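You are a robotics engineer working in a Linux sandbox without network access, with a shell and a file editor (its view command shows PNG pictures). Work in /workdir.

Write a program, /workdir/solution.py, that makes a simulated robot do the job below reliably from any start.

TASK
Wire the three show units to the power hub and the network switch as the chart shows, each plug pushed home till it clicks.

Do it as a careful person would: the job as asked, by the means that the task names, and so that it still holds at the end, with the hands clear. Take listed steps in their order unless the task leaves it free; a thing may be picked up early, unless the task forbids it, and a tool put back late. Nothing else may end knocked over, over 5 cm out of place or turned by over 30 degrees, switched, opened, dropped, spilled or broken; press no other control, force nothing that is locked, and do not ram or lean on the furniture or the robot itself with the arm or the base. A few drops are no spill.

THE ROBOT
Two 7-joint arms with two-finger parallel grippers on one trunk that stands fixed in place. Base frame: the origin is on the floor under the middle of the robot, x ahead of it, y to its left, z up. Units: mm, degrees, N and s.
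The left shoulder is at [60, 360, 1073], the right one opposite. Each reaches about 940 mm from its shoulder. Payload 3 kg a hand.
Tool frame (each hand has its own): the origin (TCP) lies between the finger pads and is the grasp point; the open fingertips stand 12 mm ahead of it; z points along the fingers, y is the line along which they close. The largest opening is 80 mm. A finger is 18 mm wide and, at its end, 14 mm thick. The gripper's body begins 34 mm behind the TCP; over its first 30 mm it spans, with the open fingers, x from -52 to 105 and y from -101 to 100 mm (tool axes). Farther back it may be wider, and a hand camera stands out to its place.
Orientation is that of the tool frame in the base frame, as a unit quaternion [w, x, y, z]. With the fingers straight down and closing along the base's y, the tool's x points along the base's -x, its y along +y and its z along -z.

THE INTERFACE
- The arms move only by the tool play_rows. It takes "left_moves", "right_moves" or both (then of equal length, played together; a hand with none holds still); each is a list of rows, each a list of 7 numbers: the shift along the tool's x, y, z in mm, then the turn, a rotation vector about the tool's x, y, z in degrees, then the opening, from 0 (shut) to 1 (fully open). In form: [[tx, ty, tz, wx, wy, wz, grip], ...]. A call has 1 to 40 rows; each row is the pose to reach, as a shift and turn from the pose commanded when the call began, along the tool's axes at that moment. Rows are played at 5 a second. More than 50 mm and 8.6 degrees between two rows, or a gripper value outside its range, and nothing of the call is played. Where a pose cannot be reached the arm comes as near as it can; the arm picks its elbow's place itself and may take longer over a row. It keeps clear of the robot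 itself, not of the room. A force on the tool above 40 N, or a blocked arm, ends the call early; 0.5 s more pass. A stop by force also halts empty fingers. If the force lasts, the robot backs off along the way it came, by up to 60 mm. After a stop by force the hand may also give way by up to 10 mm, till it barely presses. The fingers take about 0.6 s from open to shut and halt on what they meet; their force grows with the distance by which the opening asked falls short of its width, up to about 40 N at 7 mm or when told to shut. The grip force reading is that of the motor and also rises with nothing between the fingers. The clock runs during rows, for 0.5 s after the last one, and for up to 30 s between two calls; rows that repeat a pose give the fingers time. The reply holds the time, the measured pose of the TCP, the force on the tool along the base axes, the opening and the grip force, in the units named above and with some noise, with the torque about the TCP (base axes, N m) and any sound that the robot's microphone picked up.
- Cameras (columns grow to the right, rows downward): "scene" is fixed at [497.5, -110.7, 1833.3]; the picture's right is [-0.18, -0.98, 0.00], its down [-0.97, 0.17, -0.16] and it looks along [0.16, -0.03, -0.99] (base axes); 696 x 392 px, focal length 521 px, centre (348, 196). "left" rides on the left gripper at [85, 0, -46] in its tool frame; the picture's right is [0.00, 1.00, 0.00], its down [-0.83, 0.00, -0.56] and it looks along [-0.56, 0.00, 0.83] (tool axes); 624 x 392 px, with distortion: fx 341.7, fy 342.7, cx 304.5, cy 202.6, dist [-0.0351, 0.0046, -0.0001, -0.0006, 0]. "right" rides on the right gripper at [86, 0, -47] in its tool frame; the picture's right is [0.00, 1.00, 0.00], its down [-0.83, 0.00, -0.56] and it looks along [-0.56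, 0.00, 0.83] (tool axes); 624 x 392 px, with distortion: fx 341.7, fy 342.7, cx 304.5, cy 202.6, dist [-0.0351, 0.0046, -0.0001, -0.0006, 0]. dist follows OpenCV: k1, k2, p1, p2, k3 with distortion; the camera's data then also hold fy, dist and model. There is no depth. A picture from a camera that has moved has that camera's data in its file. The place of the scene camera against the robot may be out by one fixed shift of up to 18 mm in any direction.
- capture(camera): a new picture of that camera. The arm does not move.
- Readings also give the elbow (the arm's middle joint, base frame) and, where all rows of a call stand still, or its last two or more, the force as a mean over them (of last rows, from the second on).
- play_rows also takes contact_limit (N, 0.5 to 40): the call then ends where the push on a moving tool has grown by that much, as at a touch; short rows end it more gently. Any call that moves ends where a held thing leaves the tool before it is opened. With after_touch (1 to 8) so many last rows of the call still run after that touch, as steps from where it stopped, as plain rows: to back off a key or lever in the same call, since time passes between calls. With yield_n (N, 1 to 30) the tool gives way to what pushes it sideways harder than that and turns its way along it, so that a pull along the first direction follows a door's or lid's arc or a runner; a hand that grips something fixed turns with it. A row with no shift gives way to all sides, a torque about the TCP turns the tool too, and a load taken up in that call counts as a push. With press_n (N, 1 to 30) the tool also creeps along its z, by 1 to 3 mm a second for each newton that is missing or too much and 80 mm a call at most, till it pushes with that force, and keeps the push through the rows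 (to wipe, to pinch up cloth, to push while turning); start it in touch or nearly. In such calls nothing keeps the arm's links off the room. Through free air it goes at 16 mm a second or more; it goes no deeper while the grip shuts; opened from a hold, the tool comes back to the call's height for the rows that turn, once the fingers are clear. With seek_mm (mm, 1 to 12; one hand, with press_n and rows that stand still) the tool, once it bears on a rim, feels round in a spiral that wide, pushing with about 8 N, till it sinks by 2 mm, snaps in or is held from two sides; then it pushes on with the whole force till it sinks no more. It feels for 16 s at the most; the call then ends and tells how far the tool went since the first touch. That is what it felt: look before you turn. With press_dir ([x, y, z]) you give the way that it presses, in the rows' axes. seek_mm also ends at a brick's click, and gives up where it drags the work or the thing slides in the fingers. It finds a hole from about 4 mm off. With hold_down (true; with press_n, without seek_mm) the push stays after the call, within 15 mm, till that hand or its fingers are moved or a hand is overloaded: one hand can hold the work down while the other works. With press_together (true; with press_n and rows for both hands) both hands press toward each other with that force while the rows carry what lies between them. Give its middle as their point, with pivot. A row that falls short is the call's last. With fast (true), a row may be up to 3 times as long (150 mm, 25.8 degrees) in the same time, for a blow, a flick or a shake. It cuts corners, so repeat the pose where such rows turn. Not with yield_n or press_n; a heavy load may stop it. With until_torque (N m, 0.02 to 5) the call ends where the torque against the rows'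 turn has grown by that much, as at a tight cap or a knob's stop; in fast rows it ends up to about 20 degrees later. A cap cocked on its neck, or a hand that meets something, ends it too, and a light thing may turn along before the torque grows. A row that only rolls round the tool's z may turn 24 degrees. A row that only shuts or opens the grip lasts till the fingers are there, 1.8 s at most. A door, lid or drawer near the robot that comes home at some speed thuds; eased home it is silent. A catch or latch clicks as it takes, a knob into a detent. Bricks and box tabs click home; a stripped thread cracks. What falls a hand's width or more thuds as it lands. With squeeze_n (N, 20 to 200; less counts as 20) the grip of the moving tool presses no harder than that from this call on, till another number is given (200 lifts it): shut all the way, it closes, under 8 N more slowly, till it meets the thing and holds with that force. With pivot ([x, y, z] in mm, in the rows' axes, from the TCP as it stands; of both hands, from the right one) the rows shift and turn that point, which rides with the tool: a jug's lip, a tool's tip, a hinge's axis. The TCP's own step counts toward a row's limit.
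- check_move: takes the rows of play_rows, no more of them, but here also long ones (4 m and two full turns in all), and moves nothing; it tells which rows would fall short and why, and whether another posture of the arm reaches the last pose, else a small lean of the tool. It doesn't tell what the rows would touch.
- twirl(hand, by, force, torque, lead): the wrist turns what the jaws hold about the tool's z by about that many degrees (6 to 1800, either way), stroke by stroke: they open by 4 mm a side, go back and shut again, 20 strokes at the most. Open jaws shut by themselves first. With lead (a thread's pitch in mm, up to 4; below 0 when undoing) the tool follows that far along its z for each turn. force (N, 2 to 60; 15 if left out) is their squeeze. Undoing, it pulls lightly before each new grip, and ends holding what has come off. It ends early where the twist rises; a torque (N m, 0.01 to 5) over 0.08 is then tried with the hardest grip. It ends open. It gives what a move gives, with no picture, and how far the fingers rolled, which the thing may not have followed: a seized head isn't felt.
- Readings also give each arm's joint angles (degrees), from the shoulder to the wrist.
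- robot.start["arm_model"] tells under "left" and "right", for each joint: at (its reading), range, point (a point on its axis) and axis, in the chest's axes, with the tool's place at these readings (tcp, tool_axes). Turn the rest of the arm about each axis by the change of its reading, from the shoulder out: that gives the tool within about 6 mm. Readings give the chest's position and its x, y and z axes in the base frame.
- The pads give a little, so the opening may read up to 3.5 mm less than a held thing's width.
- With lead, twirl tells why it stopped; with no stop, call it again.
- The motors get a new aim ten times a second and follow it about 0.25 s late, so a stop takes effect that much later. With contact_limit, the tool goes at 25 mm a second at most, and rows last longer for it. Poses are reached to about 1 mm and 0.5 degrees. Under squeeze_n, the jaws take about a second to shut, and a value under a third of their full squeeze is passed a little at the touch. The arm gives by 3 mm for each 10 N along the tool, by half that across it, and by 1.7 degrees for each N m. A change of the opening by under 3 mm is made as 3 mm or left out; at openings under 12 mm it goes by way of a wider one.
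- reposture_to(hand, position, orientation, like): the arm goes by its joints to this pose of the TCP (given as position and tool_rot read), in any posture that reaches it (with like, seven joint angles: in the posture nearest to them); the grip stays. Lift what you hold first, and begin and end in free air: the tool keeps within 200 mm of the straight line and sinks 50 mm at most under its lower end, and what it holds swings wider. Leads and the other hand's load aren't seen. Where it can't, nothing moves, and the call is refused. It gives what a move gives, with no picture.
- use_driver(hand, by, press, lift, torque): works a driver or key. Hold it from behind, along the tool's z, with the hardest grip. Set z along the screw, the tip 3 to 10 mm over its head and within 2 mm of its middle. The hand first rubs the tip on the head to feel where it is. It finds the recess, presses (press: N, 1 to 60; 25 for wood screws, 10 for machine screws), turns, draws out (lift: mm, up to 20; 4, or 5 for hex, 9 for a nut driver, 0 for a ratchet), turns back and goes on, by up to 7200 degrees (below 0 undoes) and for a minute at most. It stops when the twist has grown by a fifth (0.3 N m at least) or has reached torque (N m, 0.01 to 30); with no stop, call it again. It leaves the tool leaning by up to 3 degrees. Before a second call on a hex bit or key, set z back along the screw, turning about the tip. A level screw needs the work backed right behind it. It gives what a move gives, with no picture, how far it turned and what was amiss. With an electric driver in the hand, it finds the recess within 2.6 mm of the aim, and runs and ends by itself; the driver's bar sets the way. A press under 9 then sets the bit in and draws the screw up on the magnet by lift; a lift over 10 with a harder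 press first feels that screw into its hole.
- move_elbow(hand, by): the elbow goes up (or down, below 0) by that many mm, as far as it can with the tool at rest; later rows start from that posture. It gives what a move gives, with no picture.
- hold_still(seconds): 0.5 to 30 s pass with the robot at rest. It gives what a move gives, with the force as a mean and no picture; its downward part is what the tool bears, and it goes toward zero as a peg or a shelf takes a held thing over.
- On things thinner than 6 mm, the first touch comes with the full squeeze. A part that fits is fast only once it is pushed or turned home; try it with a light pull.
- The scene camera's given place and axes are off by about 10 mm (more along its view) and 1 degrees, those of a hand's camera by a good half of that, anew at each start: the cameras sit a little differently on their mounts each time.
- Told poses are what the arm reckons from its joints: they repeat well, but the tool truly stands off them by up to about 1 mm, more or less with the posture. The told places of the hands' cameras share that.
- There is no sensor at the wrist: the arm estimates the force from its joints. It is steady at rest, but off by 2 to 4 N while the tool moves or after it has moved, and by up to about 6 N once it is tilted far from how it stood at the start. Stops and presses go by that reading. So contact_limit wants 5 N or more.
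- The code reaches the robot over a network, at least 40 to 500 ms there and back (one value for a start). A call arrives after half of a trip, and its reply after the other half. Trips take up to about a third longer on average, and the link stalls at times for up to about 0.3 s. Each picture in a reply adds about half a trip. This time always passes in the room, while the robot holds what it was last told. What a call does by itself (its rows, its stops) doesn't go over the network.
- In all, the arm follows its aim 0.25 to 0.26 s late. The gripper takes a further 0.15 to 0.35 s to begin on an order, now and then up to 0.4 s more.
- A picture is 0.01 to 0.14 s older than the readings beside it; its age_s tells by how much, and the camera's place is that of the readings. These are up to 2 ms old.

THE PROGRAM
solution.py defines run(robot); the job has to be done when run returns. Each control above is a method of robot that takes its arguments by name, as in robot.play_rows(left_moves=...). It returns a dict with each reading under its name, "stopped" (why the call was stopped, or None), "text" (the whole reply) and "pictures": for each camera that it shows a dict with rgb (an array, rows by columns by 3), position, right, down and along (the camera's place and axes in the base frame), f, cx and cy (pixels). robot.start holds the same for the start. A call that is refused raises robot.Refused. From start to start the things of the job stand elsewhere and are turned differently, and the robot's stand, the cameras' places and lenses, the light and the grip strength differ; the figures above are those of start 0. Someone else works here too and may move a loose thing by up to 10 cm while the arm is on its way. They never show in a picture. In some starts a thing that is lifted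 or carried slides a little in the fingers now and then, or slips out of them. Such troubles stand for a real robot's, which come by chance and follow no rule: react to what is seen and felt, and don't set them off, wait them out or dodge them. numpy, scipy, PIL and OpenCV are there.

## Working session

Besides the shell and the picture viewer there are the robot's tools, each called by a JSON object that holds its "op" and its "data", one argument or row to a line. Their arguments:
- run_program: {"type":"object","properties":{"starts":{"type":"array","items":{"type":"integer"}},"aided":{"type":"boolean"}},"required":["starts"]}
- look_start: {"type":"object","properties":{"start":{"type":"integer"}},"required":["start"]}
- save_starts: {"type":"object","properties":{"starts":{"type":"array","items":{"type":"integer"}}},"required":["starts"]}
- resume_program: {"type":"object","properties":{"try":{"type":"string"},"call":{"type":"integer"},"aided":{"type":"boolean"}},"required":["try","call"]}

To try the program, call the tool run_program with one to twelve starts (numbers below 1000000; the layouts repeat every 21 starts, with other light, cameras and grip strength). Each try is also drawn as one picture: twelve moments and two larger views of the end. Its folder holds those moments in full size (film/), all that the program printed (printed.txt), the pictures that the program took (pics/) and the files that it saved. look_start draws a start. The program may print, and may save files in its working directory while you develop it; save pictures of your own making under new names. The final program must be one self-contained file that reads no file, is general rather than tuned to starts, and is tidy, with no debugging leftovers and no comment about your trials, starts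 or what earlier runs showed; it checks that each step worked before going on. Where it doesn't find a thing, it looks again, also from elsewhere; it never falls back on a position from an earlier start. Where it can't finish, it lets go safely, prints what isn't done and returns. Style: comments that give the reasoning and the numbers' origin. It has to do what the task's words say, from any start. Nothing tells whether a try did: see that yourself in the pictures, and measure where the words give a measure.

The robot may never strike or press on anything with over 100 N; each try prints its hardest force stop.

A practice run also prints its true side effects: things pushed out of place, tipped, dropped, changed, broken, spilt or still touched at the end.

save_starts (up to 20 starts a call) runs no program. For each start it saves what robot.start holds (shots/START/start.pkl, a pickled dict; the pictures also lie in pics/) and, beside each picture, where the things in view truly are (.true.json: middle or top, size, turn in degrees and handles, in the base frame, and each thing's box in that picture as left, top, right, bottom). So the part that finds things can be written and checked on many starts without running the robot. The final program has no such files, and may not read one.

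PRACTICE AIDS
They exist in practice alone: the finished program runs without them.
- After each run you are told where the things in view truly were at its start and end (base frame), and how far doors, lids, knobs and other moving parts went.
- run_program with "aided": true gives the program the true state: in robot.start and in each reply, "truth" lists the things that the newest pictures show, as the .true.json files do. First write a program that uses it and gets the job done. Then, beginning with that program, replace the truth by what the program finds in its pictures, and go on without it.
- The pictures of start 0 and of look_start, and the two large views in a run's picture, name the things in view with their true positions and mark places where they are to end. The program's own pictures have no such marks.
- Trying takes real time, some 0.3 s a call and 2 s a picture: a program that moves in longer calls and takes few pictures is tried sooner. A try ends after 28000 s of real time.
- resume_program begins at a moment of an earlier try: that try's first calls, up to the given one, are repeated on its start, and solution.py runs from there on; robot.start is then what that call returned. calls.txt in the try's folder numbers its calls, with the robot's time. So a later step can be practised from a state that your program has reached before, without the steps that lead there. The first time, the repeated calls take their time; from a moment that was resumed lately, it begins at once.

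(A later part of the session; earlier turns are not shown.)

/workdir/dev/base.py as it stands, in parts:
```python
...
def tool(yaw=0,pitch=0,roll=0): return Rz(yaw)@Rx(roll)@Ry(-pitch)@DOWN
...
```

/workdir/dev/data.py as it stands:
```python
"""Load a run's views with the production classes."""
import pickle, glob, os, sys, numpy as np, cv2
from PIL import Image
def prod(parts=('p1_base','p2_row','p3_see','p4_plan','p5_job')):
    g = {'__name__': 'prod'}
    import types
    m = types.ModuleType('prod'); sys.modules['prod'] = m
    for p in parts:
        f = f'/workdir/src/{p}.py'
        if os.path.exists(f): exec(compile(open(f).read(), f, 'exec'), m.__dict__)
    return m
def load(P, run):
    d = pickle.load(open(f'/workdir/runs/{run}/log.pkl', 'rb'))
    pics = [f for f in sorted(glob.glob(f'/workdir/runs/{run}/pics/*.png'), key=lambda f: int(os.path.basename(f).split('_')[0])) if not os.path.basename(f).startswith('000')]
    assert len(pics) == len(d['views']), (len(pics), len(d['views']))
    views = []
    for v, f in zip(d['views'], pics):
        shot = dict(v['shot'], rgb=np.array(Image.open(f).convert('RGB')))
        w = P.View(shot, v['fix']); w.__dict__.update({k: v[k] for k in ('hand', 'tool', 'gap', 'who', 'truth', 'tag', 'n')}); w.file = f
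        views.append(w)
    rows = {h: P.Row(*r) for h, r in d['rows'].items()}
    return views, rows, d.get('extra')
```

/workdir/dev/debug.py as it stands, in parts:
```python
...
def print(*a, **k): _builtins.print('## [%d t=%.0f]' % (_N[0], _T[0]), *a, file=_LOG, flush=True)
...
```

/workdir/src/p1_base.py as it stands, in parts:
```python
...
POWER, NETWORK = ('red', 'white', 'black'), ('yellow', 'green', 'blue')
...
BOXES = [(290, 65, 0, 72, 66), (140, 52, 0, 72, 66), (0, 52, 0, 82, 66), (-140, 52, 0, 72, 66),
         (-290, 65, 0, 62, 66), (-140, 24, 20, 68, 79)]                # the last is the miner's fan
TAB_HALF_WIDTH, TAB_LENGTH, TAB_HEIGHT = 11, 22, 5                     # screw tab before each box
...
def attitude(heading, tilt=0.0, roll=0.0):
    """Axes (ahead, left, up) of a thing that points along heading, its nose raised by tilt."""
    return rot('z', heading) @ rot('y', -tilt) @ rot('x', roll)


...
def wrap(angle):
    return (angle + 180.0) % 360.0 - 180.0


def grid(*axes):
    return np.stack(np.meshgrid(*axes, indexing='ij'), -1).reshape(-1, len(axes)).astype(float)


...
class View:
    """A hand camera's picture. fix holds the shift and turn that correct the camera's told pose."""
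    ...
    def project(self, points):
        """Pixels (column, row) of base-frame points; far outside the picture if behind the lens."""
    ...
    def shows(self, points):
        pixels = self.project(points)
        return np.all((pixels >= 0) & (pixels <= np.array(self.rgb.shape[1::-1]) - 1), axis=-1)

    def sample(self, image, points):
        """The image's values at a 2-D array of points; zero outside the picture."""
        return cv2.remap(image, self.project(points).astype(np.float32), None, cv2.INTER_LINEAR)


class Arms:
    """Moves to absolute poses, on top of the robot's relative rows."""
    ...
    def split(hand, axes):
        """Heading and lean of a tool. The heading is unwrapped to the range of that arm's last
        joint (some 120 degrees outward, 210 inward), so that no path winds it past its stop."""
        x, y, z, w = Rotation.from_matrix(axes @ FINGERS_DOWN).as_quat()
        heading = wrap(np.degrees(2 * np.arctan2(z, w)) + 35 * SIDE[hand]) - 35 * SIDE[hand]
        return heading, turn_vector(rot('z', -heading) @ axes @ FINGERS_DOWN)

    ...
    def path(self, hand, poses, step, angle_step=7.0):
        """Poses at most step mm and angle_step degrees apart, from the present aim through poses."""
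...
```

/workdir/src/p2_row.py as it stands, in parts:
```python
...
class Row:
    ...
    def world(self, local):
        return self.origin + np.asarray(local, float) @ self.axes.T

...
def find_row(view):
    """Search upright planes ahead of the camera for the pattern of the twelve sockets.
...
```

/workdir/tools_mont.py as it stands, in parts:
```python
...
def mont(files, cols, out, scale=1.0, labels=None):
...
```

View /workdir/v/a.png

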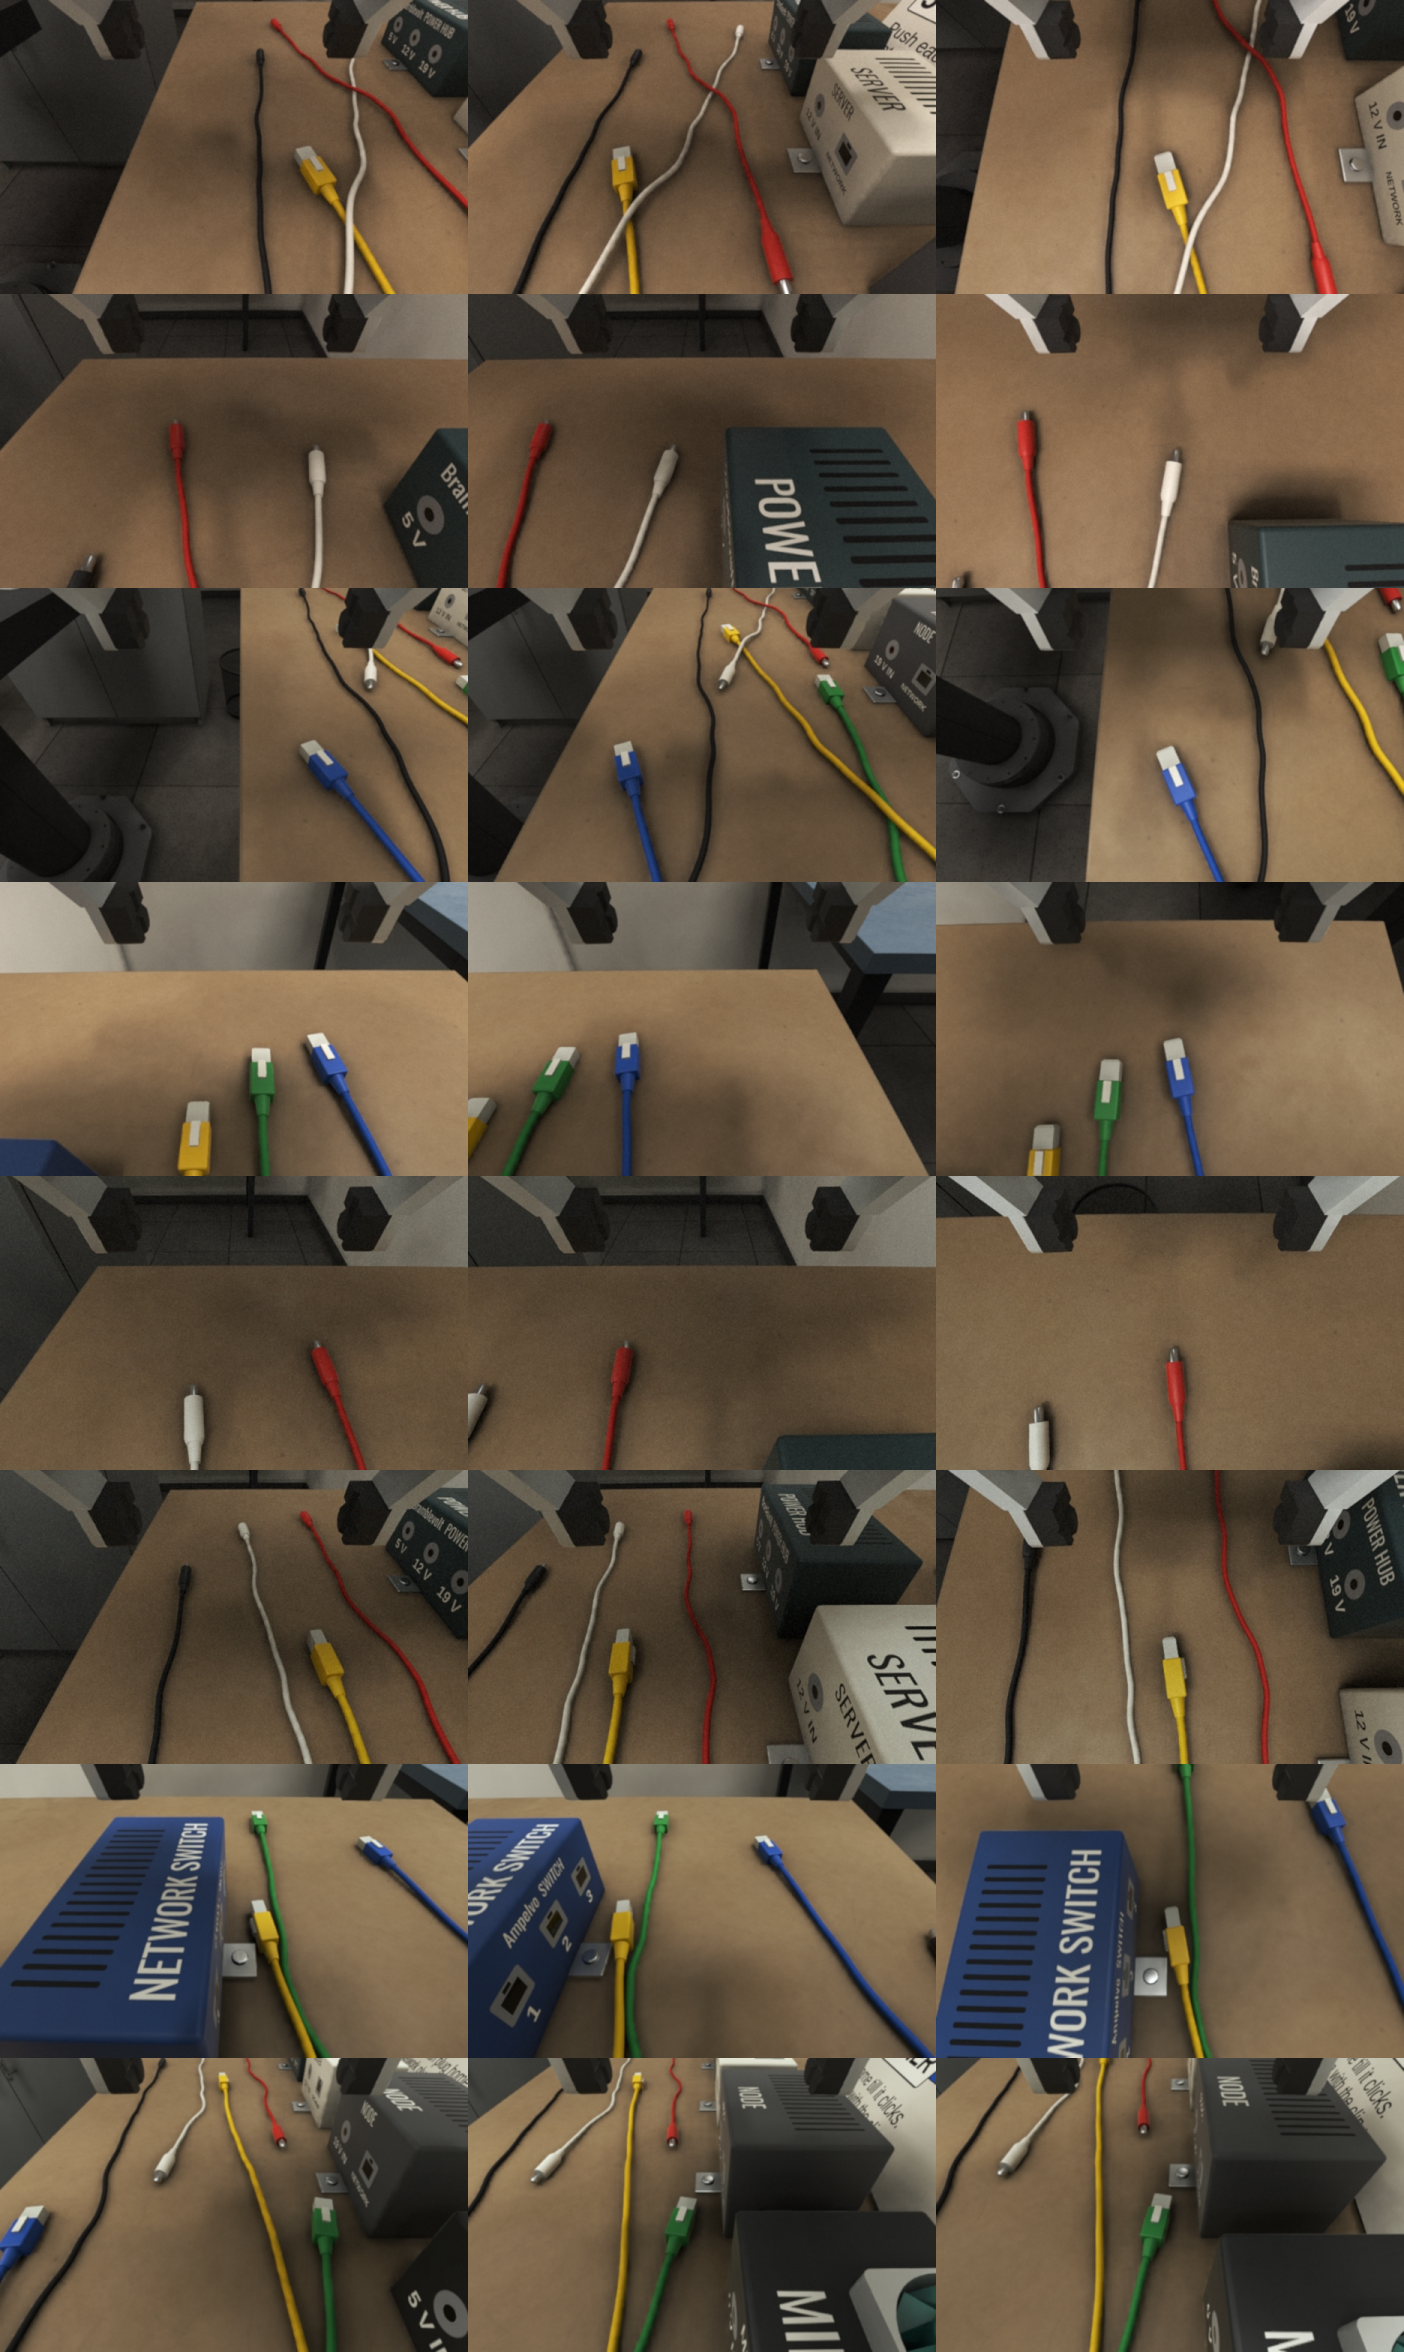

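```bash
cd /workdir && cat > dev/t2.py <<'EOF'
import sys; sys.path[:0]=['/workdir','/workdir/dev']
from data import *
P=prod()
import collections
S=collections.defaultdict(list)
tabs=[]
for s in (0,2,6,8,9,10,17,18):
    views,rows,_=load(P,f'008_start{s}')
    for v in views:
        if v.tag is None: continue
        row=rows[v.hand]
        pts=row.world(P.grid(np.arange(-270,-30,4),np.arange(-530,530,4),[0]))
        pts=pts[v.shows(pts)]
        img=cv2.GaussianBlur(v.rgb.astype(np.float32),(0,0),0.8)
        tab=np.median(v.sample(img,pts[None])[0],axis=0)
        tabs.append((s,v.hand,*tab))
        for t in v.truth:
            if 'plug' not in t['name'] or t['tilt']<80: continue
            c=np.array(t['centre']); A=P.attitude(t['yaw']+90)
            if np.linalg.norm(c-v.origin)>190: continue
            col=t['name'].split()[0]
            def at(loc,name):
                p=c+np.array(loc,float)@A.T
                px=v.project(p)
                if (px[:,1]<290).all() and v.shows(p).all():
                    ring=c+np.array([[a,b,-5] for a in (-20,0,20) for b in (-25,-18,18,25)])@A.T
                    ring=ring[v.shows(ring)]
                    lt=np.median(v.sample(img,ring[None])[0],axis=0)
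                    for q in v.sample(img,p[None])[0]: S[name].append((*q,*tab,*lt))
            if col in P.POWER:
                at([[a,b,0] for a in (-8,0,8) for b in (-2,0,2)],col)
                at([[19,0,1]],'pin')
            else:
                at([[-7,b,5] for b in (-4,0,4)]+[[-17,0,0]],col)
                at([[19,b,4] for b in (-2,0,2)],'nose')
                at([[4,0,6.5]],'clip')
            at([[0,b,-5] for b in (-9,9,-14,14)],'near')
pickle.dump(dict(S),open('v/col.pkl','wb'))
T=np.array([t[2:] for t in tabs]); print('table',np.percentile(T,[0,50,100],axis=0).round(), np.percentile(np.log(T[:,[0,2]]/T[:,1:2]),[0,5,50,95,100],axis=0).round(2))
for k,a in S.items():
    a=np.array(a); L=np.log(a+6)
    d=L[:,:3]-L[:,3:6]
    f=np.stack([d[:,0]-d[:,1],d[:,2]-d[:,1],(L[:,:3]-L[:,6:9]).mean(1)],1)
    print(k,len(a)); print(np.percentile(f,[3,15,50,85,97],axis=0).T.round(2))
EOF
python3 dev/t2.py
```

```text
table [[ 83.  67.  49.]
 [134. 105.  76.]
 [184. 150. 107.]] [[ 0.13 -0.42]
 [ 0.14 -0.4 ]
 [ 0.22 -0.32]
 [ 0.29 -0.28]
 [ 0.32 -0.26]]
red 252
[[ 0.67  0.81  0.96  1.06  1.11]
 [ 0.07  0.11  0.15  0.2   0.21]
 [-0.74 -0.51 -0.28 -0.09  0.04]]
pin 117
[[-0.19 -0.17 -0.15 -0.12 -0.08]
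 [ 0.11  0.16  0.2   0.23  0.26]
 [-0.29 -0.12  0.08  0.32  0.46]]
near 788
[[-0.55 -0.05 -0.02  0.01  0.05]
 [-0.94  0.    0.03  0.09  0.88]
 [-0.76 -0.33 -0.14 -0.02  0.26]]
white 342
[[-0.21 -0.2  -0.17 -0.15 -0.13]
 [ 0.15  0.17  0.21  0.25  0.27]
 [ 0.19  0.46  0.64  0.75  0.84]]
yellow 120
[[-0.1  -0.06 -0.    0.04  0.06]
 [-1.34 -1.2  -0.89 -0.01  0.15]
 [-0.47 -0.15  0.18  0.33  0.38]]
nose 255
[[-0.21 -0.2  -0.18 -0.16  0.02]
 [ 0.01  0.15  0.21  0.24  0.26]
 [-0.07  0.37  0.61  0.74  1.16]]
clip 83
[[-0.59 -0.2  -0.18 -0.16  0.03]
 [-1.03  0.16  0.21  0.25  0.9 ]
 [-0.09  0.49  0.72  0.84  1.21]]
blue 176
[[-0.72 -0.69 -0.6  -0.46 -0.  ]
 [ 0.03  0.77  0.9   0.95  1.  ]
 [-0.5  -0.24 -0.11  0.07  0.61]]
black 414
[[-0.2  -0.19 -0.17 -0.14 -0.11]
 [ 0.18  0.23  0.26  0.28  0.3 ]
 [-1.29 -1.11 -0.81 -0.53 -0.32]]
green 20
[[-1.02 -0.99 -0.93 -0.78 -0.74]
 [-0.41 -0.4  -0.35 -0.24 -0.21]
 [-0.21 -0.15 -0.02  0.03  0.06]]
```

```bash
cd /workdir && ls shots | tr '\n' ' '; ls shots/0 shots/0/pics; python3 - <<'EOF'
import json,glob,numpy as np
print(json.load(open(glob.glob('/workdir/shots/0/pics/*scene.true.json')[0])).keys() if isinstance(json.load(open(glob.glob('/workdir/shots/0/pics/*scene.true.json')[0])),dict) else 'list')
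j=json.load(open(glob.glob('/workdir/shots/0/pics/*scene.true.json')[0]))
print(str(j)[:1500])
EOF
```

```text
0 1 10 11 12 13 14 15 16 17 18 19 2 20 21 22 23 3 4 42 43 5 6 7 8 9 shots/0:
pics
start.pkl

shots/0/pics:
000_left.json
000_left.png
000_left.true.json
000_right.json
000_right.png
000_right.true.json
000_scene.json
000_scene.png
000_scene.true.json
dict_keys(['time_s', 'things'])
{'time_s': 0.0, 'things': [{'name': 'red power lead', 'centre': [715.0, 140.0, 744.0], 'corners': [[668.0, 291.0, 745.0], [668.0, 291.0, 745.0], [753.0, -12.0, 745.0], [753.0, -12.0, 745.0]], 'top_z': 747.0, 'box': [199, 173, 281, 214]}, {'name': 'red power plug', 'centre': [664.0, 310.0, 745.0], 'size': [10.0, 10.0, 44.0], 'yaw': 12.0, 'tilt': 90, 'foot_top_z': [739.0, 751.0]}, {'name': 'red power plug', 'centre': [756.0, -32.0, 745.0], 'size': [10.0, 10.0, 44.0], 'yaw': -173.0, 'tilt': 90, 'foot_top_z': [739.0, 751.0], 'box': [280, 167, 300, 175]}, {'name': 'blue network lead', 'centre': [642.0, -355.0, 744.0], 'corners': [[590.0, -206.0, 747.0], [590.0, -206.0, 747.0], [683.0, -507.0, 746.0], [683.0, -507.0, 746.0]], 'top_z': 747.0, 'box': [386, 164, 515, 233]}, {'name': 'blue network plug', 'centre': [688.0, -528.0, 746.0], 'size': [14.0, 13.0, 47.0], 'yaw': -168.0, 'tilt': 90, 'foot_top_z': [740.0, 753.0], 'box': [515, 155, 536, 167]}, {'name': 'blue network plug', 'centre': [582.0, -186.0, 747.0], 'size': [14.0, 13.0, 47.0], 'yaw': 23.0, 'tilt': 88, 'foot_top_z': [740.0, 754.0], 'box': [366, 231, 387, 246]}, {'name': 'white power lead', 'centre': [713.0, 102.0, 744.0], 'corners': [[761.0, 261.0, 745.0], [659.0, -55.0, 748.0], [659.0, -55.0, 748.0], [761.0, 261.0, 745.0]], 'top_z': 750.0, 'box': [154, 192, 308, 213]}, {'name': 'white power plug', 'centre': [652.0, -73.0, 746.0],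 'size': [10.0, 10.0, 44.0], 'yaw': 162.0, 'tilt': 85, 'foot_top_z': [738.0, 755.0], 'box': [3
```

```bash
cd /workdir && cat > dev/t3.py <<'EOF'
import sys; sys.path[:0]=['/workdir','/workdir/dev']
from data import *; import json
P=prod()
for s in range(21):
    st=pickle.load(open(f'shots/{s}/start.pkl','rb'))
    plugs={}
    for cam in ('scene','left','right'):
        for t in json.load(open(f'shots/{s}/pics/000_{cam}.true.json'))['things']:
            if 'plug' in t['name']: plugs[(t['name'].split()[0],*t['centre'])]=t
    try:
        mid=pickle.load(open('v/mids.pkl','rb'))[s]
    except Exception:
        best=max((P.find_row(P.View(st['pictures'][h],np.zeros(6))) for h in P.HANDS),key=lambda r:r[0]); mid=best[1][1]
    out=[]
    for (c,x,y,z),t in sorted(plugs.items()):
        d=800-x
        if d<85 and abs(y-mid)<385 or z>749 or x<560: out.append(f"{c[:3]}(d{d:.0f},y{y-mid:.0f},z{z-740:.0f},h{P.wrap(t['yaw']+90):.0f},t{t['tilt']})")
    print(s,f'mid{mid:.0f} n{len(plugs)}',' '.join(out))
EOF
python3 dev/t3.py
```

```text
0 mid-110 n10 red(d44,y78,z5,h-83,t90) yel(d33,y-365,z6,h-88,t90)
1 mid3 n10 bla(d244,y-282,z5,h-97,t90) red(d50,y100,z5,h-92,t90) yel(d65,y-192,z7,h-49,t89)
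2 mid0 n10 bla(d247,y229,z5,h98,t90) blu(d16,y-72,z7,h62,t88) red(d41,y64,z5,h-85,t90)
3 mid51 n10 red(d41,y82,z5,h-89,t90)
4 mid-100 n10 red(d47,y77,z5,h-69,t90)
5 mid-12 n10 bla(d241,y-303,z5,h-96,t90)
6 mid51 n10 red(d44,y67,z5,h-85,t90) yel(d25,y-310,z7,h-152,t90)
7 mid51 n10 red(d43,y82,z5,h-90,t90)
8 mid3 n10 red(d65,y95,z5,h-104,t90) yel(d247,y-209,z6,h-107,t90) yel(d246,y297,z6,h90,t90)
9 mid-1 n10 blu(d-37,y-87,z70,h51,t89) red(d42,y72,z5,h-91,t90) yel(d54,y298,z6,h81,t90)
10 mid-62 n10 bla(d247,y-277,z5,h-82,t90) blu(d220,y83,z10,h97,t93) red(d45,y87,z5,h-88,t90)
11 mid46 n10 red(d67,y98,z5,h-100,t90)
12 mid-109 n10 red(d23,y77,z5,h-88,t90)
13 mid55 n10 red(d43,y59,z5,h-92,t90) yel(d41,y-321,z6,h-80,t90)
14 mid-2 n10 red(d68,y81,z5,h-89,t90)
15 mid-3 n10 red(d54,y127,z5,h-90,t90)
16 mid51 n10 red(d70,y77,z5,h-100,t90)
17 mid-6 n10 blu(d15,y-68,z6,h82,t90) yel(d44,y-159,z8,h-87,t92) yel(d8,y354,z7,h85,t86)
18 mid-101 n10 red(d42,y109,z5,h-90,t90)
19 mid4 n10 red(d66,y74,z5,h-92,t90)
20 mid-88 n10 bla(d44,y-221,z5,h-80,t90) red(d65,y44,z5,h-95,t90)
```

```bash
cd /workdir && cat > src/p3_see.py <<'EOF'

# ------------------------------------------------------------------------------ seeing the leads
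# Tints as log(red / green), log(blue / green), less those of the table in the same picture, so
# that a camera's colour cast drops out. White, black and metal share the tint of grey.
TINTS = {'red': (0.96, 0.15), 'yellow': (0.0, -1.15), 'green': (-0.93, -0.35), 'blue': (-0.62, 0.9),
         'grey': (-0.17, 0.23)}
OWN, PALE, METAL = range(3)


def block(xs, half_width, zs):
    return grid(xs, [-half_width, half_width], zs)


def barrel(xs, radii):
    angles = np.arange(12) * np.pi / 6
    return np.array([[x, r * np.cos(a), r * np.sin(a)] for x, r in zip(xs, radii) for a in angles])


# A plug's convex parts about its middle (x toward the tip, z toward the clip), and their looks.
POWER_PARTS = [(barrel([-22, -12], [2.5, 3.5]), OWN), (barrel([-12, 13], [5.1, 5.1]), OWN),
               (barrel([13, 21.5], [2.75, 2.75]), METAL)]
NETWORK_PARTS = [(barrel([-23.5, -12.5], [3.0, 4.25]), OWN), (block([-12.5, 10.5], 7, [-5.75, 5.75]), OWN),
                 (block([10.5, 23.5], 5.85, [-4, 4]), PALE), (block([-2.5, 10.5], 2.5, [5.75, 7.05]), PALE)]


@dataclass
class Plug:
    lead: str
    centre: np.ndarray
    heading: float
    tilt: float = 0.0
    roll: float = 0.0
    match: float = 0.0

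    @property
    def axes(self):
        return attitude(self.heading, self.tilt, self.roll)

    @property
    def parts(self):
        return POWER_PARTS if self.lead in POWER else NETWORK_PARTS

    @property
    def tip(self):
        return self.parts[2][0][:, 0].max()


def solids(margin=0.0):
    """Low and high corners of the boxes and their screw tabs, in the row's axes."""
    boxes = [([start, y - half, -50], [end, y + half, top]) for y, half, start, end, top in BOXES]
    tabs = [([-TAB_LENGTH, y - TAB_HALF_WIDTH, -50], [0, y + TAB_HALF_WIDTH, TAB_HEIGHT]) for y, *_ in BOXES[:5]]
    return np.array(boxes + tabs, float) + np.array([-margin, margin])[:, None]


def fill(canvas, pixels, value):
    hull = cv2.convexHull(np.round(pixels * 16).astype(np.int32))
    cv2.fillConvexPoly(canvas, hull, value, cv2.LINE_AA, 4)


def ramp(values, low, high):
    return np.clip((values - low) / (high - low), 0, 1)


class Sight:
    """What each pixel of a view shows: ink[colour] from 0 to 1, bare (the table top), and hidden
    (boxes, fingers and all beyond the table, where a colour proves little)."""

    def __init__(self, view, row, table):
        self.view = view
        self.hidden = self.mask(row, table)
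        image = np.log(cv2.GaussianBlur(view.rgb.astype(np.float32), (0, 0), 0.8) + 6)
        tint, light = image[..., ::2] - image[..., 1:2], image.mean(-1)
        tint -= np.median(tint[~self.hidden], axis=0) if not self.hidden.all() else 0
        # The arm's shadow tints and dims the table unevenly, so it is also levelled locally.
        self.bare = ramp(np.linalg.norm(cv2.GaussianBlur(tint, (0, 0), 1.2), axis=-1), 0.16, 0.08)
        weight = (self.bare * ~self.hidden + 1e-4).astype(np.float32)
        total = cv2.GaussianBlur(weight, (0, 0), 14)
        light -= cv2.GaussianBlur(light * weight, (0, 0), 14) / total
        tint -= cv2.GaussianBlur(tint * (weight[..., None] - 1e-4), (0, 0), 14) / total[..., None]
        self.ink = {}
        for colour, pure in TINTS.items():
            pure = np.array(pure, np.float32)
            share = tint @ pure / (pure @ pure)
            off = np.linalg.norm(tint - np.clip(share, 0, 1.4)[..., None] * pure, axis=-1)
            self.ink[colour] = (ramp(share, 0.3, 0.7) * ramp(off, 0.2, 0.1) if colour == 'grey' else
                                ramp(share, 0.35, 0.65) * ramp(off, 0.45, 0.3))
        self.ink['white'] = self.ink['grey'] * ramp(light, -0.2, 0.05)
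        self.ink['black'] = self.ink['grey'] * ramp(light, -0.05, -0.3)
        for colour in ('grey', 'white', 'black'):
            self.ink[colour] *= ~self.hidden
        self.ink['blue'] *= ~self.switch

    def mask(self, row, table):
        view = self.view

        def silhouette(corners, origin, axes):
            points = origin + grid(*np.linspace(*corners, 9).T) @ axes.T
            pixels = view.project(points[(points - view.origin) @ view.axes[:, 2] > 8])
            canvas = np.zeros(view.rgb.shape[:2], np.uint8)
            if len(pixels):
                fill(canvas, pixels, 255)
            return canvas > 127

        boxes = [silhouette(np.maximum(corners, [-99, -999, 0]), row.origin, row.axes) for corners in solids(1.5)]
        fingers = [silhouette([[-12, side * (view.gap / 2 - 2), -35], [12, side * (view.gap / 2 + 24), 14]], *view.tool)
                   for side in (1, -1)]
        self.switch = boxes[4]
        return np.any(boxes + fingers, axis=0) | ~silhouette(table, row.origin, row.axes)
EOF
cat > dev/t4.py <<'EOF'
import sys,time; sys.path[:0]=['/workdir','/workdir/dev']
from data import *; from tools_mont import mont
P=prod()
table=np.array([[-278,-548,0],[150,548,0]],float)
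COL=dict(red=(255,0,0),yellow=(255,220,0),green=(0,200,0),blue=(30,80,255),white=(255,255,255),black=(255,0,255))
def paint(S):
    im=np.zeros(S.view.rgb.shape,np.float32); im+=(S.hidden*50)[...,None]
    for c,v in COL.items(): im+=S.ink[c][...,None]*v
    return np.clip(im,0,255).astype(np.uint8)[::-1,::-1,::-1].copy()
if __name__=='__main__':
    ims=[]
    for s,k in ((0,0),(6,2),(17,3),(6,7),(6,16),(0,10),(10,5),(8,15)):
        views,rows,_=load(P,f'008_start{s}')
        v=[v for v in views if v.tag is not None][k]
        t=time.time(); S=P.Sight(v,rows[v.hand],table); print(time.time()-t)
        ims+=[v.rgb[::-1,::-1,::-1].copy(),paint(S)]
    mont(ims,4,'v/a.png',0.75)
EOF
python3 dev/t4.py
```

```text
0.07668256759643555
0.06969046592712402
0.07064533233642578
0.07155871391296387
0.07168722152709961
0.07001805305480957
0.07077264785766602
0.06909489631652832
```

View /workdir/v/a.png

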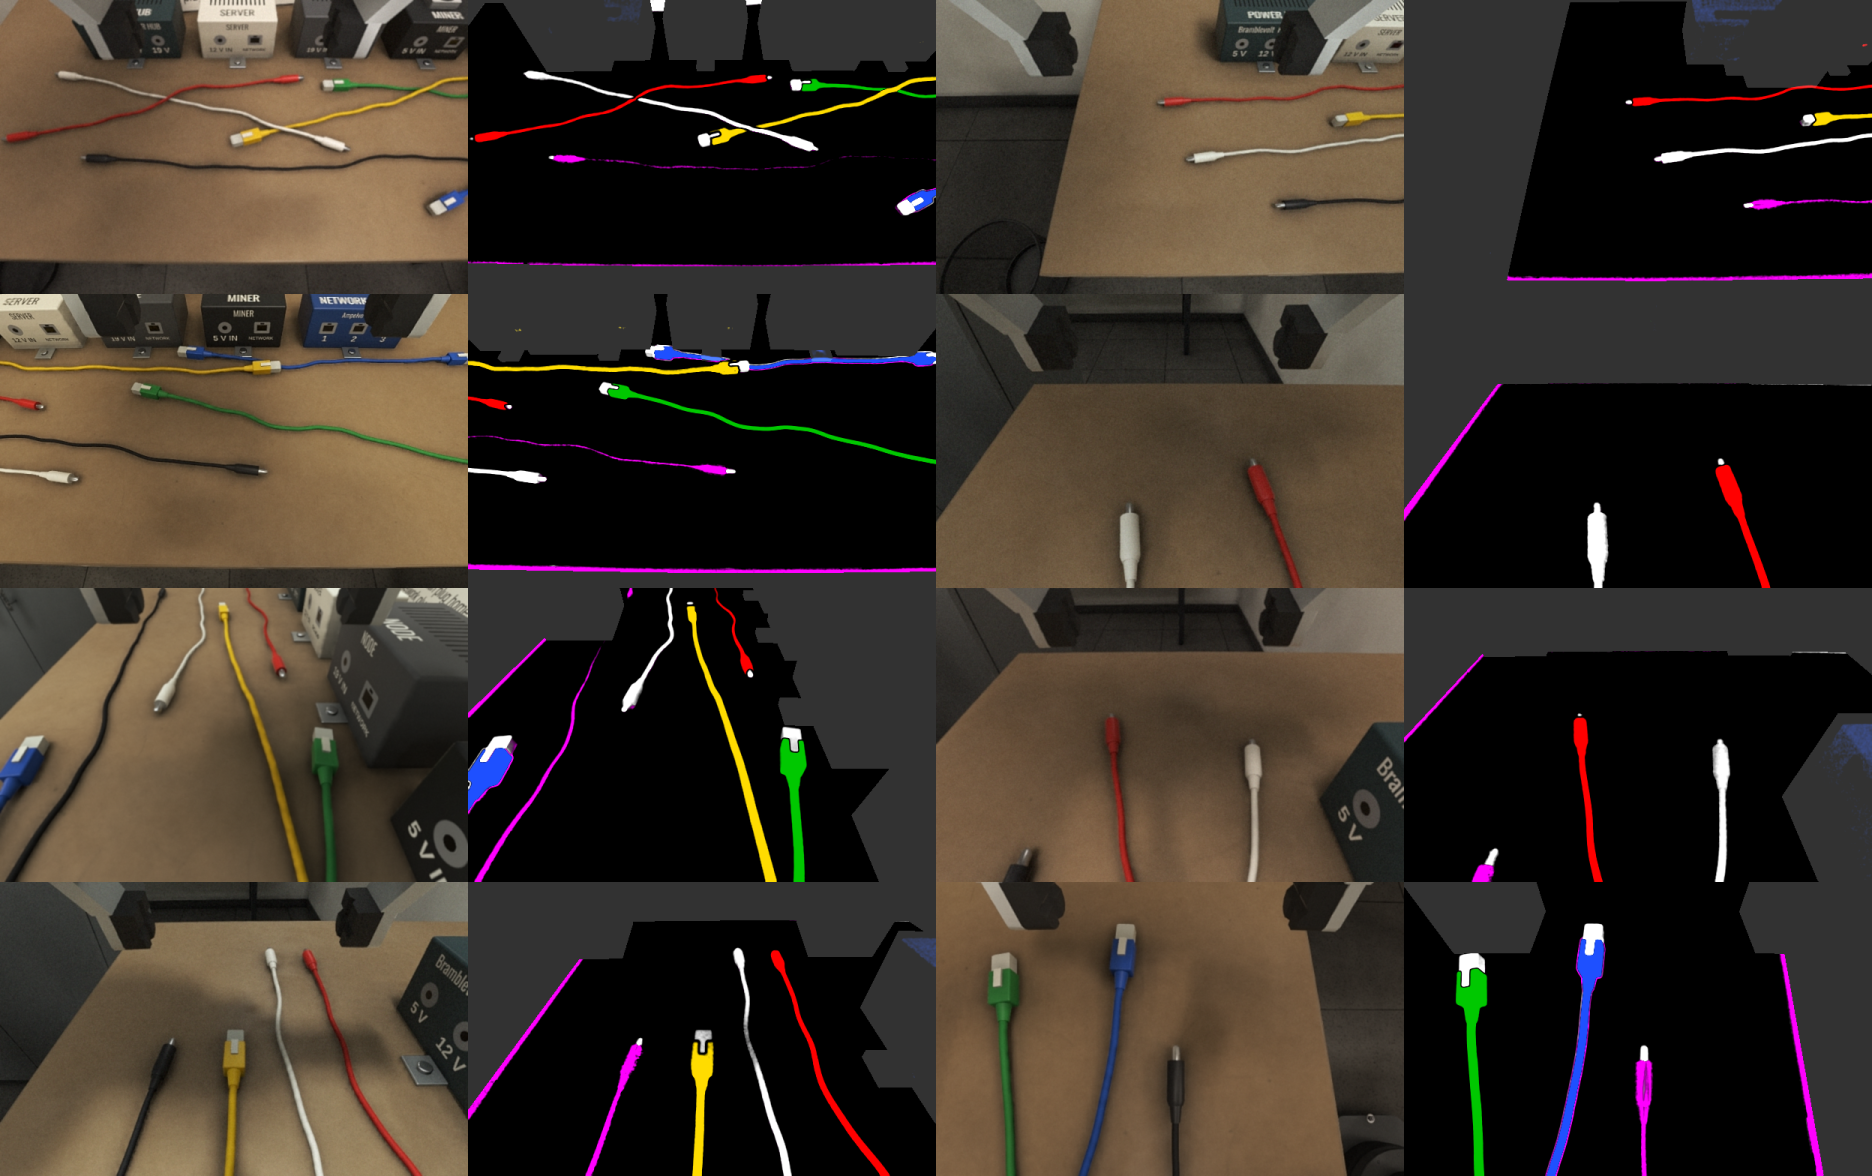

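```bash
cd /workdir && python3 - <<'EOF'
s=open('src/p3_see.py').read()
a=s.index("        self.ink = {}"); b=s.index("    def mask(self")
s=s[:a]+'''
        def likeness(colour, low, high, tolerance):
            pure = np.array(TINTS[colour], np.float32)
            share = tint @ pure / (pure @ pure)
            off = np.linalg.norm(tint - np.clip(share, 0, 1.4)[..., None] * pure, axis=-1)
            return ramp(share, low, high) * ramp(off, 1.5 * tolerance, tolerance)

        self.ink = {colour: likeness(colour, 0.35, 0.65, 0.3) for colour in TINTS if colour != 'grey'}
        self.ink['blue'] *= ~self.switch
        # In a blurred edge the lighter side sets the tint, hence the lower bar for black. The
        # blurred edge of a blue lead is grey, too, and is left out.
        plain = (1 - cv2.dilate(self.ink['blue'], np.ones((5, 5)))) * ~self.hidden
        self.ink['white'] = likeness('grey', 0.4, 0.8, 0.13) * ramp(light, -0.2, 0.05) * ~self.hidden
        self.ink['black'] = likeness('grey', 0.15, 0.5, 0.13) * ramp(light, -0.1, -0.35) * plain
        self.metal = likeness('grey', 0.3, 0.7, 0.13) * ~self.hidden

    def evidence(self, lead):
        """Per pixel, from -1 to 1, how well it suits each of a plug's three looks. Another lead
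        counts neither way, since it may lie across the plug."""
        own = self.ink[lead]
        pale = np.maximum(self.ink['white'], 0.5 * self.metal)
        other = np.max([ink for colour, ink in self.ink.items() if colour not in (lead, 'white')], axis=0)
        other = np.maximum(other, self.hidden * 0.8) * (1 - own)
        return np.stack([2 * own + np.maximum(other, 0.6 * pale * (1 - own)),
                         2 * pale + other * (1 - pale), 2 * self.metal + other * (1 - self.metal)], -1) - 1

'''+s[b:]
s+='''

class PlugFit:
    """Compares a drawing of a plug with the sights of one place."""

    def __init__(self, sights, lead, place):
        self.lead, self.sights = lead, [sight for sight in sights if sight.view.shows(place)]
        self.evidence = [sight.evidence(lead).astype(np.float32) for sight in self.sights]
        # Square millimetres per pixel, so that near and far views count alike.
        self.areas = [((place - s.view.origin) @ s.view.axes[:, 2] / s.view.shot['f']) ** 2 for s in self.sights]

    def score(self, plug):
        """The evidence within the plug's outline, and the size of that outline."""
        axes, parts = plug.axes, plug.parts
        corners = plug.centre + np.concatenate([part for part, _ in parts]) @ axes.T
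        ends = np.cumsum([0] + [len(part) for part, _ in parts])
        total, size = 0.0, 1e-9
        for sight, evidence, area in zip(self.sights, self.evidence, self.areas):
            pixels = sight.view.project(corners)
            low = np.maximum(pixels.min(0) - 1, 0).astype(int)
            high = np.minimum(pixels.max(0) + 3, evidence.shape[1::-1]).astype(int)
            if np.any(high <= low):
                continue
            eye = (sight.view.origin - plug.centre) @ axes
            order = sorted(range(3), key=lambda i: -abs(parts[i][0][:, 0].mean() - eye[0]))     # far to near
            if len(parts) > 3:
                order = order + [3] if eye[2] > 5.75 else [3] + order
            canvas = np.zeros((high[1] - low[1], high[0] - low[0], 3), np.uint8)
            for i in order:
                fill(canvas, pixels[ends[i]:ends[i + 1]] - low, [255 * (parts[i][1] == look) for look in range(3)])
            total += area * np.vdot(canvas, evidence[low[1]:high[1], low[0]:high[0]]) / 255
            size += area * sum(cv2.sumElems(canvas)) / 255
        return total, size

    def refine(self, plug, steps, evaluations):
        """Climb from plug; steps are the first trials along x, y, z, heading, tilt, roll (0: fixed)."""
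        start, free = np.array([*plug.centre, plug.heading, plug.tilt, plug.roll]), np.flatnonzero(steps)

        def pose(x):
            values = start.copy()
            values[free] += x * np.array(steps)[free]
            return Plug(self.lead, values[:3], *values[3:])

        simplex = np.vstack([np.zeros(len(free)), np.eye(len(free))])
        best = pose(minimize(lambda x: -self.score(pose(x))[0], simplex[0], method='Nelder-Mead',
                             options=dict(initial_simplex=simplex, maxfev=evaluations, xatol=0.03, fatol=0.3)).x)
        total, size = self.score(best)
        best.heading, best.roll, best.match = wrap(best.heading), wrap(best.roll), total / size
        return total, best


def measure_plug(sights, guess):
    """The full pose of the plug near guess. A plug on top of others stands higher than guessed,
    so the start is the best point of a coarse search through space."""
    fit = PlugFit(sights, guess.lead, guess.centre)
    if len(fit.sights) < 2:
        return None
    places = guess.centre + grid(np.arange(-24, 25, 3), np.arange(-24, 25, 3), np.arange(-3, 31, 3))
    probes = grid([-9, -4, 1, 6], [-3.5, 3.5], [0]) @ attitude(guess.heading).T
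    votes = sum(sight.view.sample(np.ascontiguousarray(evidence[..., OWN]), places[:, None] + probes).mean(1)
                for sight, evidence in zip(fit.sights, fit.evidence))
    start = places[np.argmax(votes - 0.004 * np.linalg.norm(places - guess.centre, axis=1))]
    network = guess.lead in NETWORK
    trials = [fit.refine(Plug(guess.lead, start, guess.heading, guess.tilt, roll), [2, 2, 2, 8, 8, 15 * network], 120)
              for roll in ((0, 90, 180, -90) if network else (0,))]
    plug = max(trials, key=lambda trial: trial[0])[1]
    for _ in range(2):
        _, plug = fit.refine(plug, [1, 1, 1, 3, 3, 6 * network], 200)
    return plug
'''
open('src/p3_see.py','w').write(s)
EOF
cat > dev/t5.py <<'EOF'
import sys,time; sys.path[:0]=['/workdir','/workdir/dev']
from data import *; from tools_mont import mont
P=prod()
table=np.array([[-272,-545,0],[150,545,0]],float)
def draw(S,plug,half=60,scale=2):
    v=S.view; im=cv2.resize(v.rgb[...,::-1],None,fx=scale,fy=scale,interpolation=cv2.INTER_CUBIC)
    for part,_ in plug.parts:
        px=(v.project(plug.centre+part@plug.axes.T)+.5)*scale-.5
        cv2.polylines(im,[cv2.convexHull(np.round(px*16).astype(np.int32))],True,(255,0,255),1,cv2.LINE_AA,4)
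    c=v.project(plug.centre)*scale
    return cv2.getRectSubPix(im,(2*half*scale,2*half*scale),tuple(map(float,c)))[::-1,::-1].copy()
if __name__=='__main__':
  rng=np.random.default_rng(0); ims=[]
  for s in (0,2,6,8,9,10,17,18):
    views,rows,_=load(P,f'008_start{s}')
    L=[v for v in views if isinstance(v.tag,dict)]
    for k in range(0,len(L),3):
        t=L[k].tag; row=rows[L[k].hand]; t0=time.time()
        S=[P.Sight(v,row,table) for v in L[k:k+3]]
        c=np.array(t['centre']); head=P.wrap(t['yaw']+90)
        g=P.Plug(t['name'].split()[0],np.array([*(c[:2]+rng.normal(0,4,2)),row.table+6 if c[2]<770 else c[2]]),head+rng.normal(0,6) if t['yaw']%180<60 or t['yaw']%180>120 else P.Arms.split(L[k].hand,L[k].tool[1])[0])
        p=P.measure_plug(S,g)
        if p is None: print(s,t['name'],'none'); continue
        e=(p.centre-c)@p.axes
        print(f"{s:2d} {L[k].hand[0]} {g.lead:6s} along {e[0]:5.1f} side {e[1]:5.1f} h {p.centre[2]-row.table:5.1f} ({c[2]-740:.0f}) dhead {P.wrap(p.heading-head):5.1f} tilt {p.tilt:5.1f} ({t['tilt']-90}) roll {p.roll:5.0f} match {p.match:.2f} {time.time()-t0:.1f}s")
        if s in (6,17): ims+=[draw(x,p,scale=1) for x in S]
  mont(ims,9,'v/a.png',1.6)
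EOF
python3 dev/t5.py
```

```text
 0 l red    along  -2.1 side   0.8 h   4.1 (5) dhead   0.0 tilt  -0.8 (0) roll     0 match 0.77 0.4s
 0 l yellow along  -1.0 side  -0.1 h   4.7 (6) dhead  -0.3 tilt  -1.6 (0) roll     1 match 0.64 0.5s
 0 l white  along  -1.9 side  -0.0 h   4.2 (5) dhead   0.4 tilt  -4.7 (0) roll     0 match 0.44 0.4s
 0 r blue   along  -0.5 side  -0.4 h   4.7 (7) dhead  -0.5 tilt  -4.1 (-2) roll     1 match 0.80 0.5s
 0 r blue   along   0.2 side   0.7 h   3.9 (6) dhead  -0.2 tilt  -1.2 (0) roll     2 match 0.79 0.5s
 0 r black  along  -1.6 side   1.0 h   3.6 (5) dhead   0.5 tilt  -2.4 (0) roll     0 match 0.55 0.4s
 2 l white  along  -0.0 side   0.8 h   4.0 (5) dhead   0.3 tilt  -3.0 (0) roll     0 match 0.54 0.4s
 2 l black  along  -1.6 side   0.7 h   3.8 (5) dhead   0.3 tilt  -1.0 (0) roll     0 match 0.61 0.4s
 2 l white  along  -1.0 side   1.0 h   4.5 (5) dhead  -0.2 tilt  -2.7 (0) roll     0 match 0.59 0.4s
 2 r blue   along  -0.3 side   0.7 h   4.6 (7) dhead   0.9 tilt  -6.5 (-2) roll     4 match 0.70 0.6s
 2 r black  along  -0.4 side   1.8 h   3.8 (5) dhead   0.5 tilt  -1.3 (0) roll     0 match 0.57 0.4s
 2 r yellow along  -0.0 side   1.7 h   4.2 (7) dhead   0.2 tilt  -1.8 (0) roll    -1 match 0.69 0.5s
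 6 l black  along  -1.2 side   1.9 h   3.6 (5) dhead  -0.3 tilt  -0.6 (0) roll     0 match 0.67 0.4s
 6 l red    along  -0.6 side   2.0 h   4.1 (5) dhead  -0.2 tilt  -0.6 (0) roll     0 match 0.80 0.4s
 6 l yellow along  -0.6 side  -1.2 h   5.6 (7) dhead -89.8 tilt   0.7 (1) roll    91 match 0.67 0.5s
 6 r yellow along  -0.8 side  -0.8 h   5.8 (7) dhead  72.2 tilt  -0.4 (0) roll   -90 match 0.67 0.5s
 6 r green  along   0.1 side   0.1 h   3.9 (7) dhead   1.2 tilt  -3.9 (-1) roll     6 match 0.61 0.5s
 6 r blue   along   0.4 side  -0.3 h   4.5 (6) dhead   0.2 tilt  -2.1 (0) roll    -0 match 0.76 0.5s
 8 l red    along  -1.6 side   0.1 h   4.0 (5) dhead  -0.8 tilt  -2.1 (0) roll     0 match 0.81 0.4s
 8 l white  along  -1.8 side   0.5 h   4.7 (5) dhead  -0.2 tilt  -1.6 (0) roll     0 match 0.68 0.4s
 8 l white  along   0.6 side  -1.2 h   4.4 (5) dhead   0.3 tilt  -2.7 (0) roll     0 match 0.50 0.4s
 8 r black  along   0.5 side  -0.3 h   4.0 (5) dhead  -0.6 tilt  -1.1 (0) roll     0 match 0.59 0.4s
 8 r blue   along   1.4 side  -0.4 h   4.8 (6) dhead  -0.2 tilt  -1.4 (0) roll     0 match 0.79 0.5s
 8 r yellow along   1.6 side  -0.3 h   4.7 (6) dhead   0.1 tilt  -1.0 (0) roll    -2 match 0.66 0.5s
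 9 l white  along   0.0 side  -0.5 h   4.4 (5) dhead   0.0 tilt  -1.7 (0) roll     0 match 0.65 0.4s
 9 l black  along  -0.7 side  -0.7 h   3.9 (5) dhead   0.3 tilt  -1.5 (0) roll     0 match 0.49 0.4s
 9 l red    along  -2.2 side   0.6 h   4.1 (5) dhead  -0.3 tilt  -0.8 (0) roll     0 match 0.72 0.4s
 9 r blue   along  -3.0 side   0.0 h  71.1 (70) dhead   0.1 tilt   6.9 (-1) roll   174 match 0.62 0.5s
 9 r black  along  -2.1 side   0.2 h   4.0 (5) dhead   0.3 tilt  -1.3 (0) roll     0 match 0.56 0.4s
 9 r white  along  -2.4 side   0.5 h   5.7 (5) dhead   1.2 tilt  -5.9 (-1) roll     0 match 0.22 0.4s
10 l black  along  -1.9 side  -0.0 h   3.9 (5) dhead  -0.6 tilt  -1.7 (0) roll     0 match 0.47 0.4s
10 l white  along  -0.2 side  -0.5 h   4.2 (5) dhead   0.1 tilt  -4.9 (0) roll     0 match 0.28 0.4s
10 l yellow along  -0.6 side   0.0 h   4.6 (6) dhead   0.4 tilt  -2.6 (0) roll     0 match 0.54 0.5s
10 r black  along   0.1 side   0.2 h   3.9 (5) dhead  -0.0 tilt  -0.7 (0) roll     0 match 0.64 0.4s
10 r yellow along   1.1 side  -0.2 h   4.3 (6) dhead   0.3 tilt  -0.7 (0) roll     1 match 0.57 0.5s
10 r blue   along   0.8 side   0.4 h   4.0 (6) dhead  -0.4 tilt  -1.9 (0) roll    -1 match 0.77 0.5s
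17 l yellow along   1.2 side   0.7 h   4.7 (7) dhead  -0.1 tilt  -7.7 (-4) roll    -3 match 0.58 0.5s
17 l white  along  -1.7 side  -0.3 h   5.1 (5) dhead   0.2 tilt  -2.6 (0) roll     0 match 0.54 0.3s
17 l red    along   0.1 side   0.4 h   3.4 (5) dhead   0.0 tilt  -1.3 (0) roll     0 match 0.79 0.3s
17 r blue   along  -0.3 side   1.1 h   3.4 (6) dhead  -0.1 tilt  -3.1 (0) roll     1 match 0.79 0.5s
17 r black  along  -0.5 side  -1.1 h   4.2 (5) dhead   0.3 tilt  -2.4 (0) roll     0 match 0.51 0.3s
17 r blue   along  -0.5 side  -1.2 h   4.6 (6) dhead  -0.2 tilt  -2.2 (0) roll     1 match 0.79 0.5s
18 l black  along  -0.6 side   0.5 h   3.3 (5) dhead   0.3 tilt  -0.5 (0) roll     0 match 0.68 0.4s
18 l white  along  -1.2 side   0.8 h   3.8 (5) dhead   0.0 tilt  -2.1 (0) roll     0 match 0.71 0.4s
18 l white  along  -0.7 side  -1.2 h   4.0 (5) dhead   0.5 tilt  -4.3 (0) roll     0 match 0.50 0.4s
18 r blue   along   5.1 side  -0.9 h   0.9 (7) dhead  51.3 tilt -71.9 (1) roll  -138 match 0.42 0.5s
18 r blue   along   0.2 side   0.0 h   5.2 (7) dhead  65.5 tilt   0.2 (0) roll   -88 match 0.75 0.5s
18 r black  along  -0.7 side  -0.6 h   4.1 (5) dhead   1.2 tilt  -0.1 (0) roll     0 match 0.54 0.4s
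```

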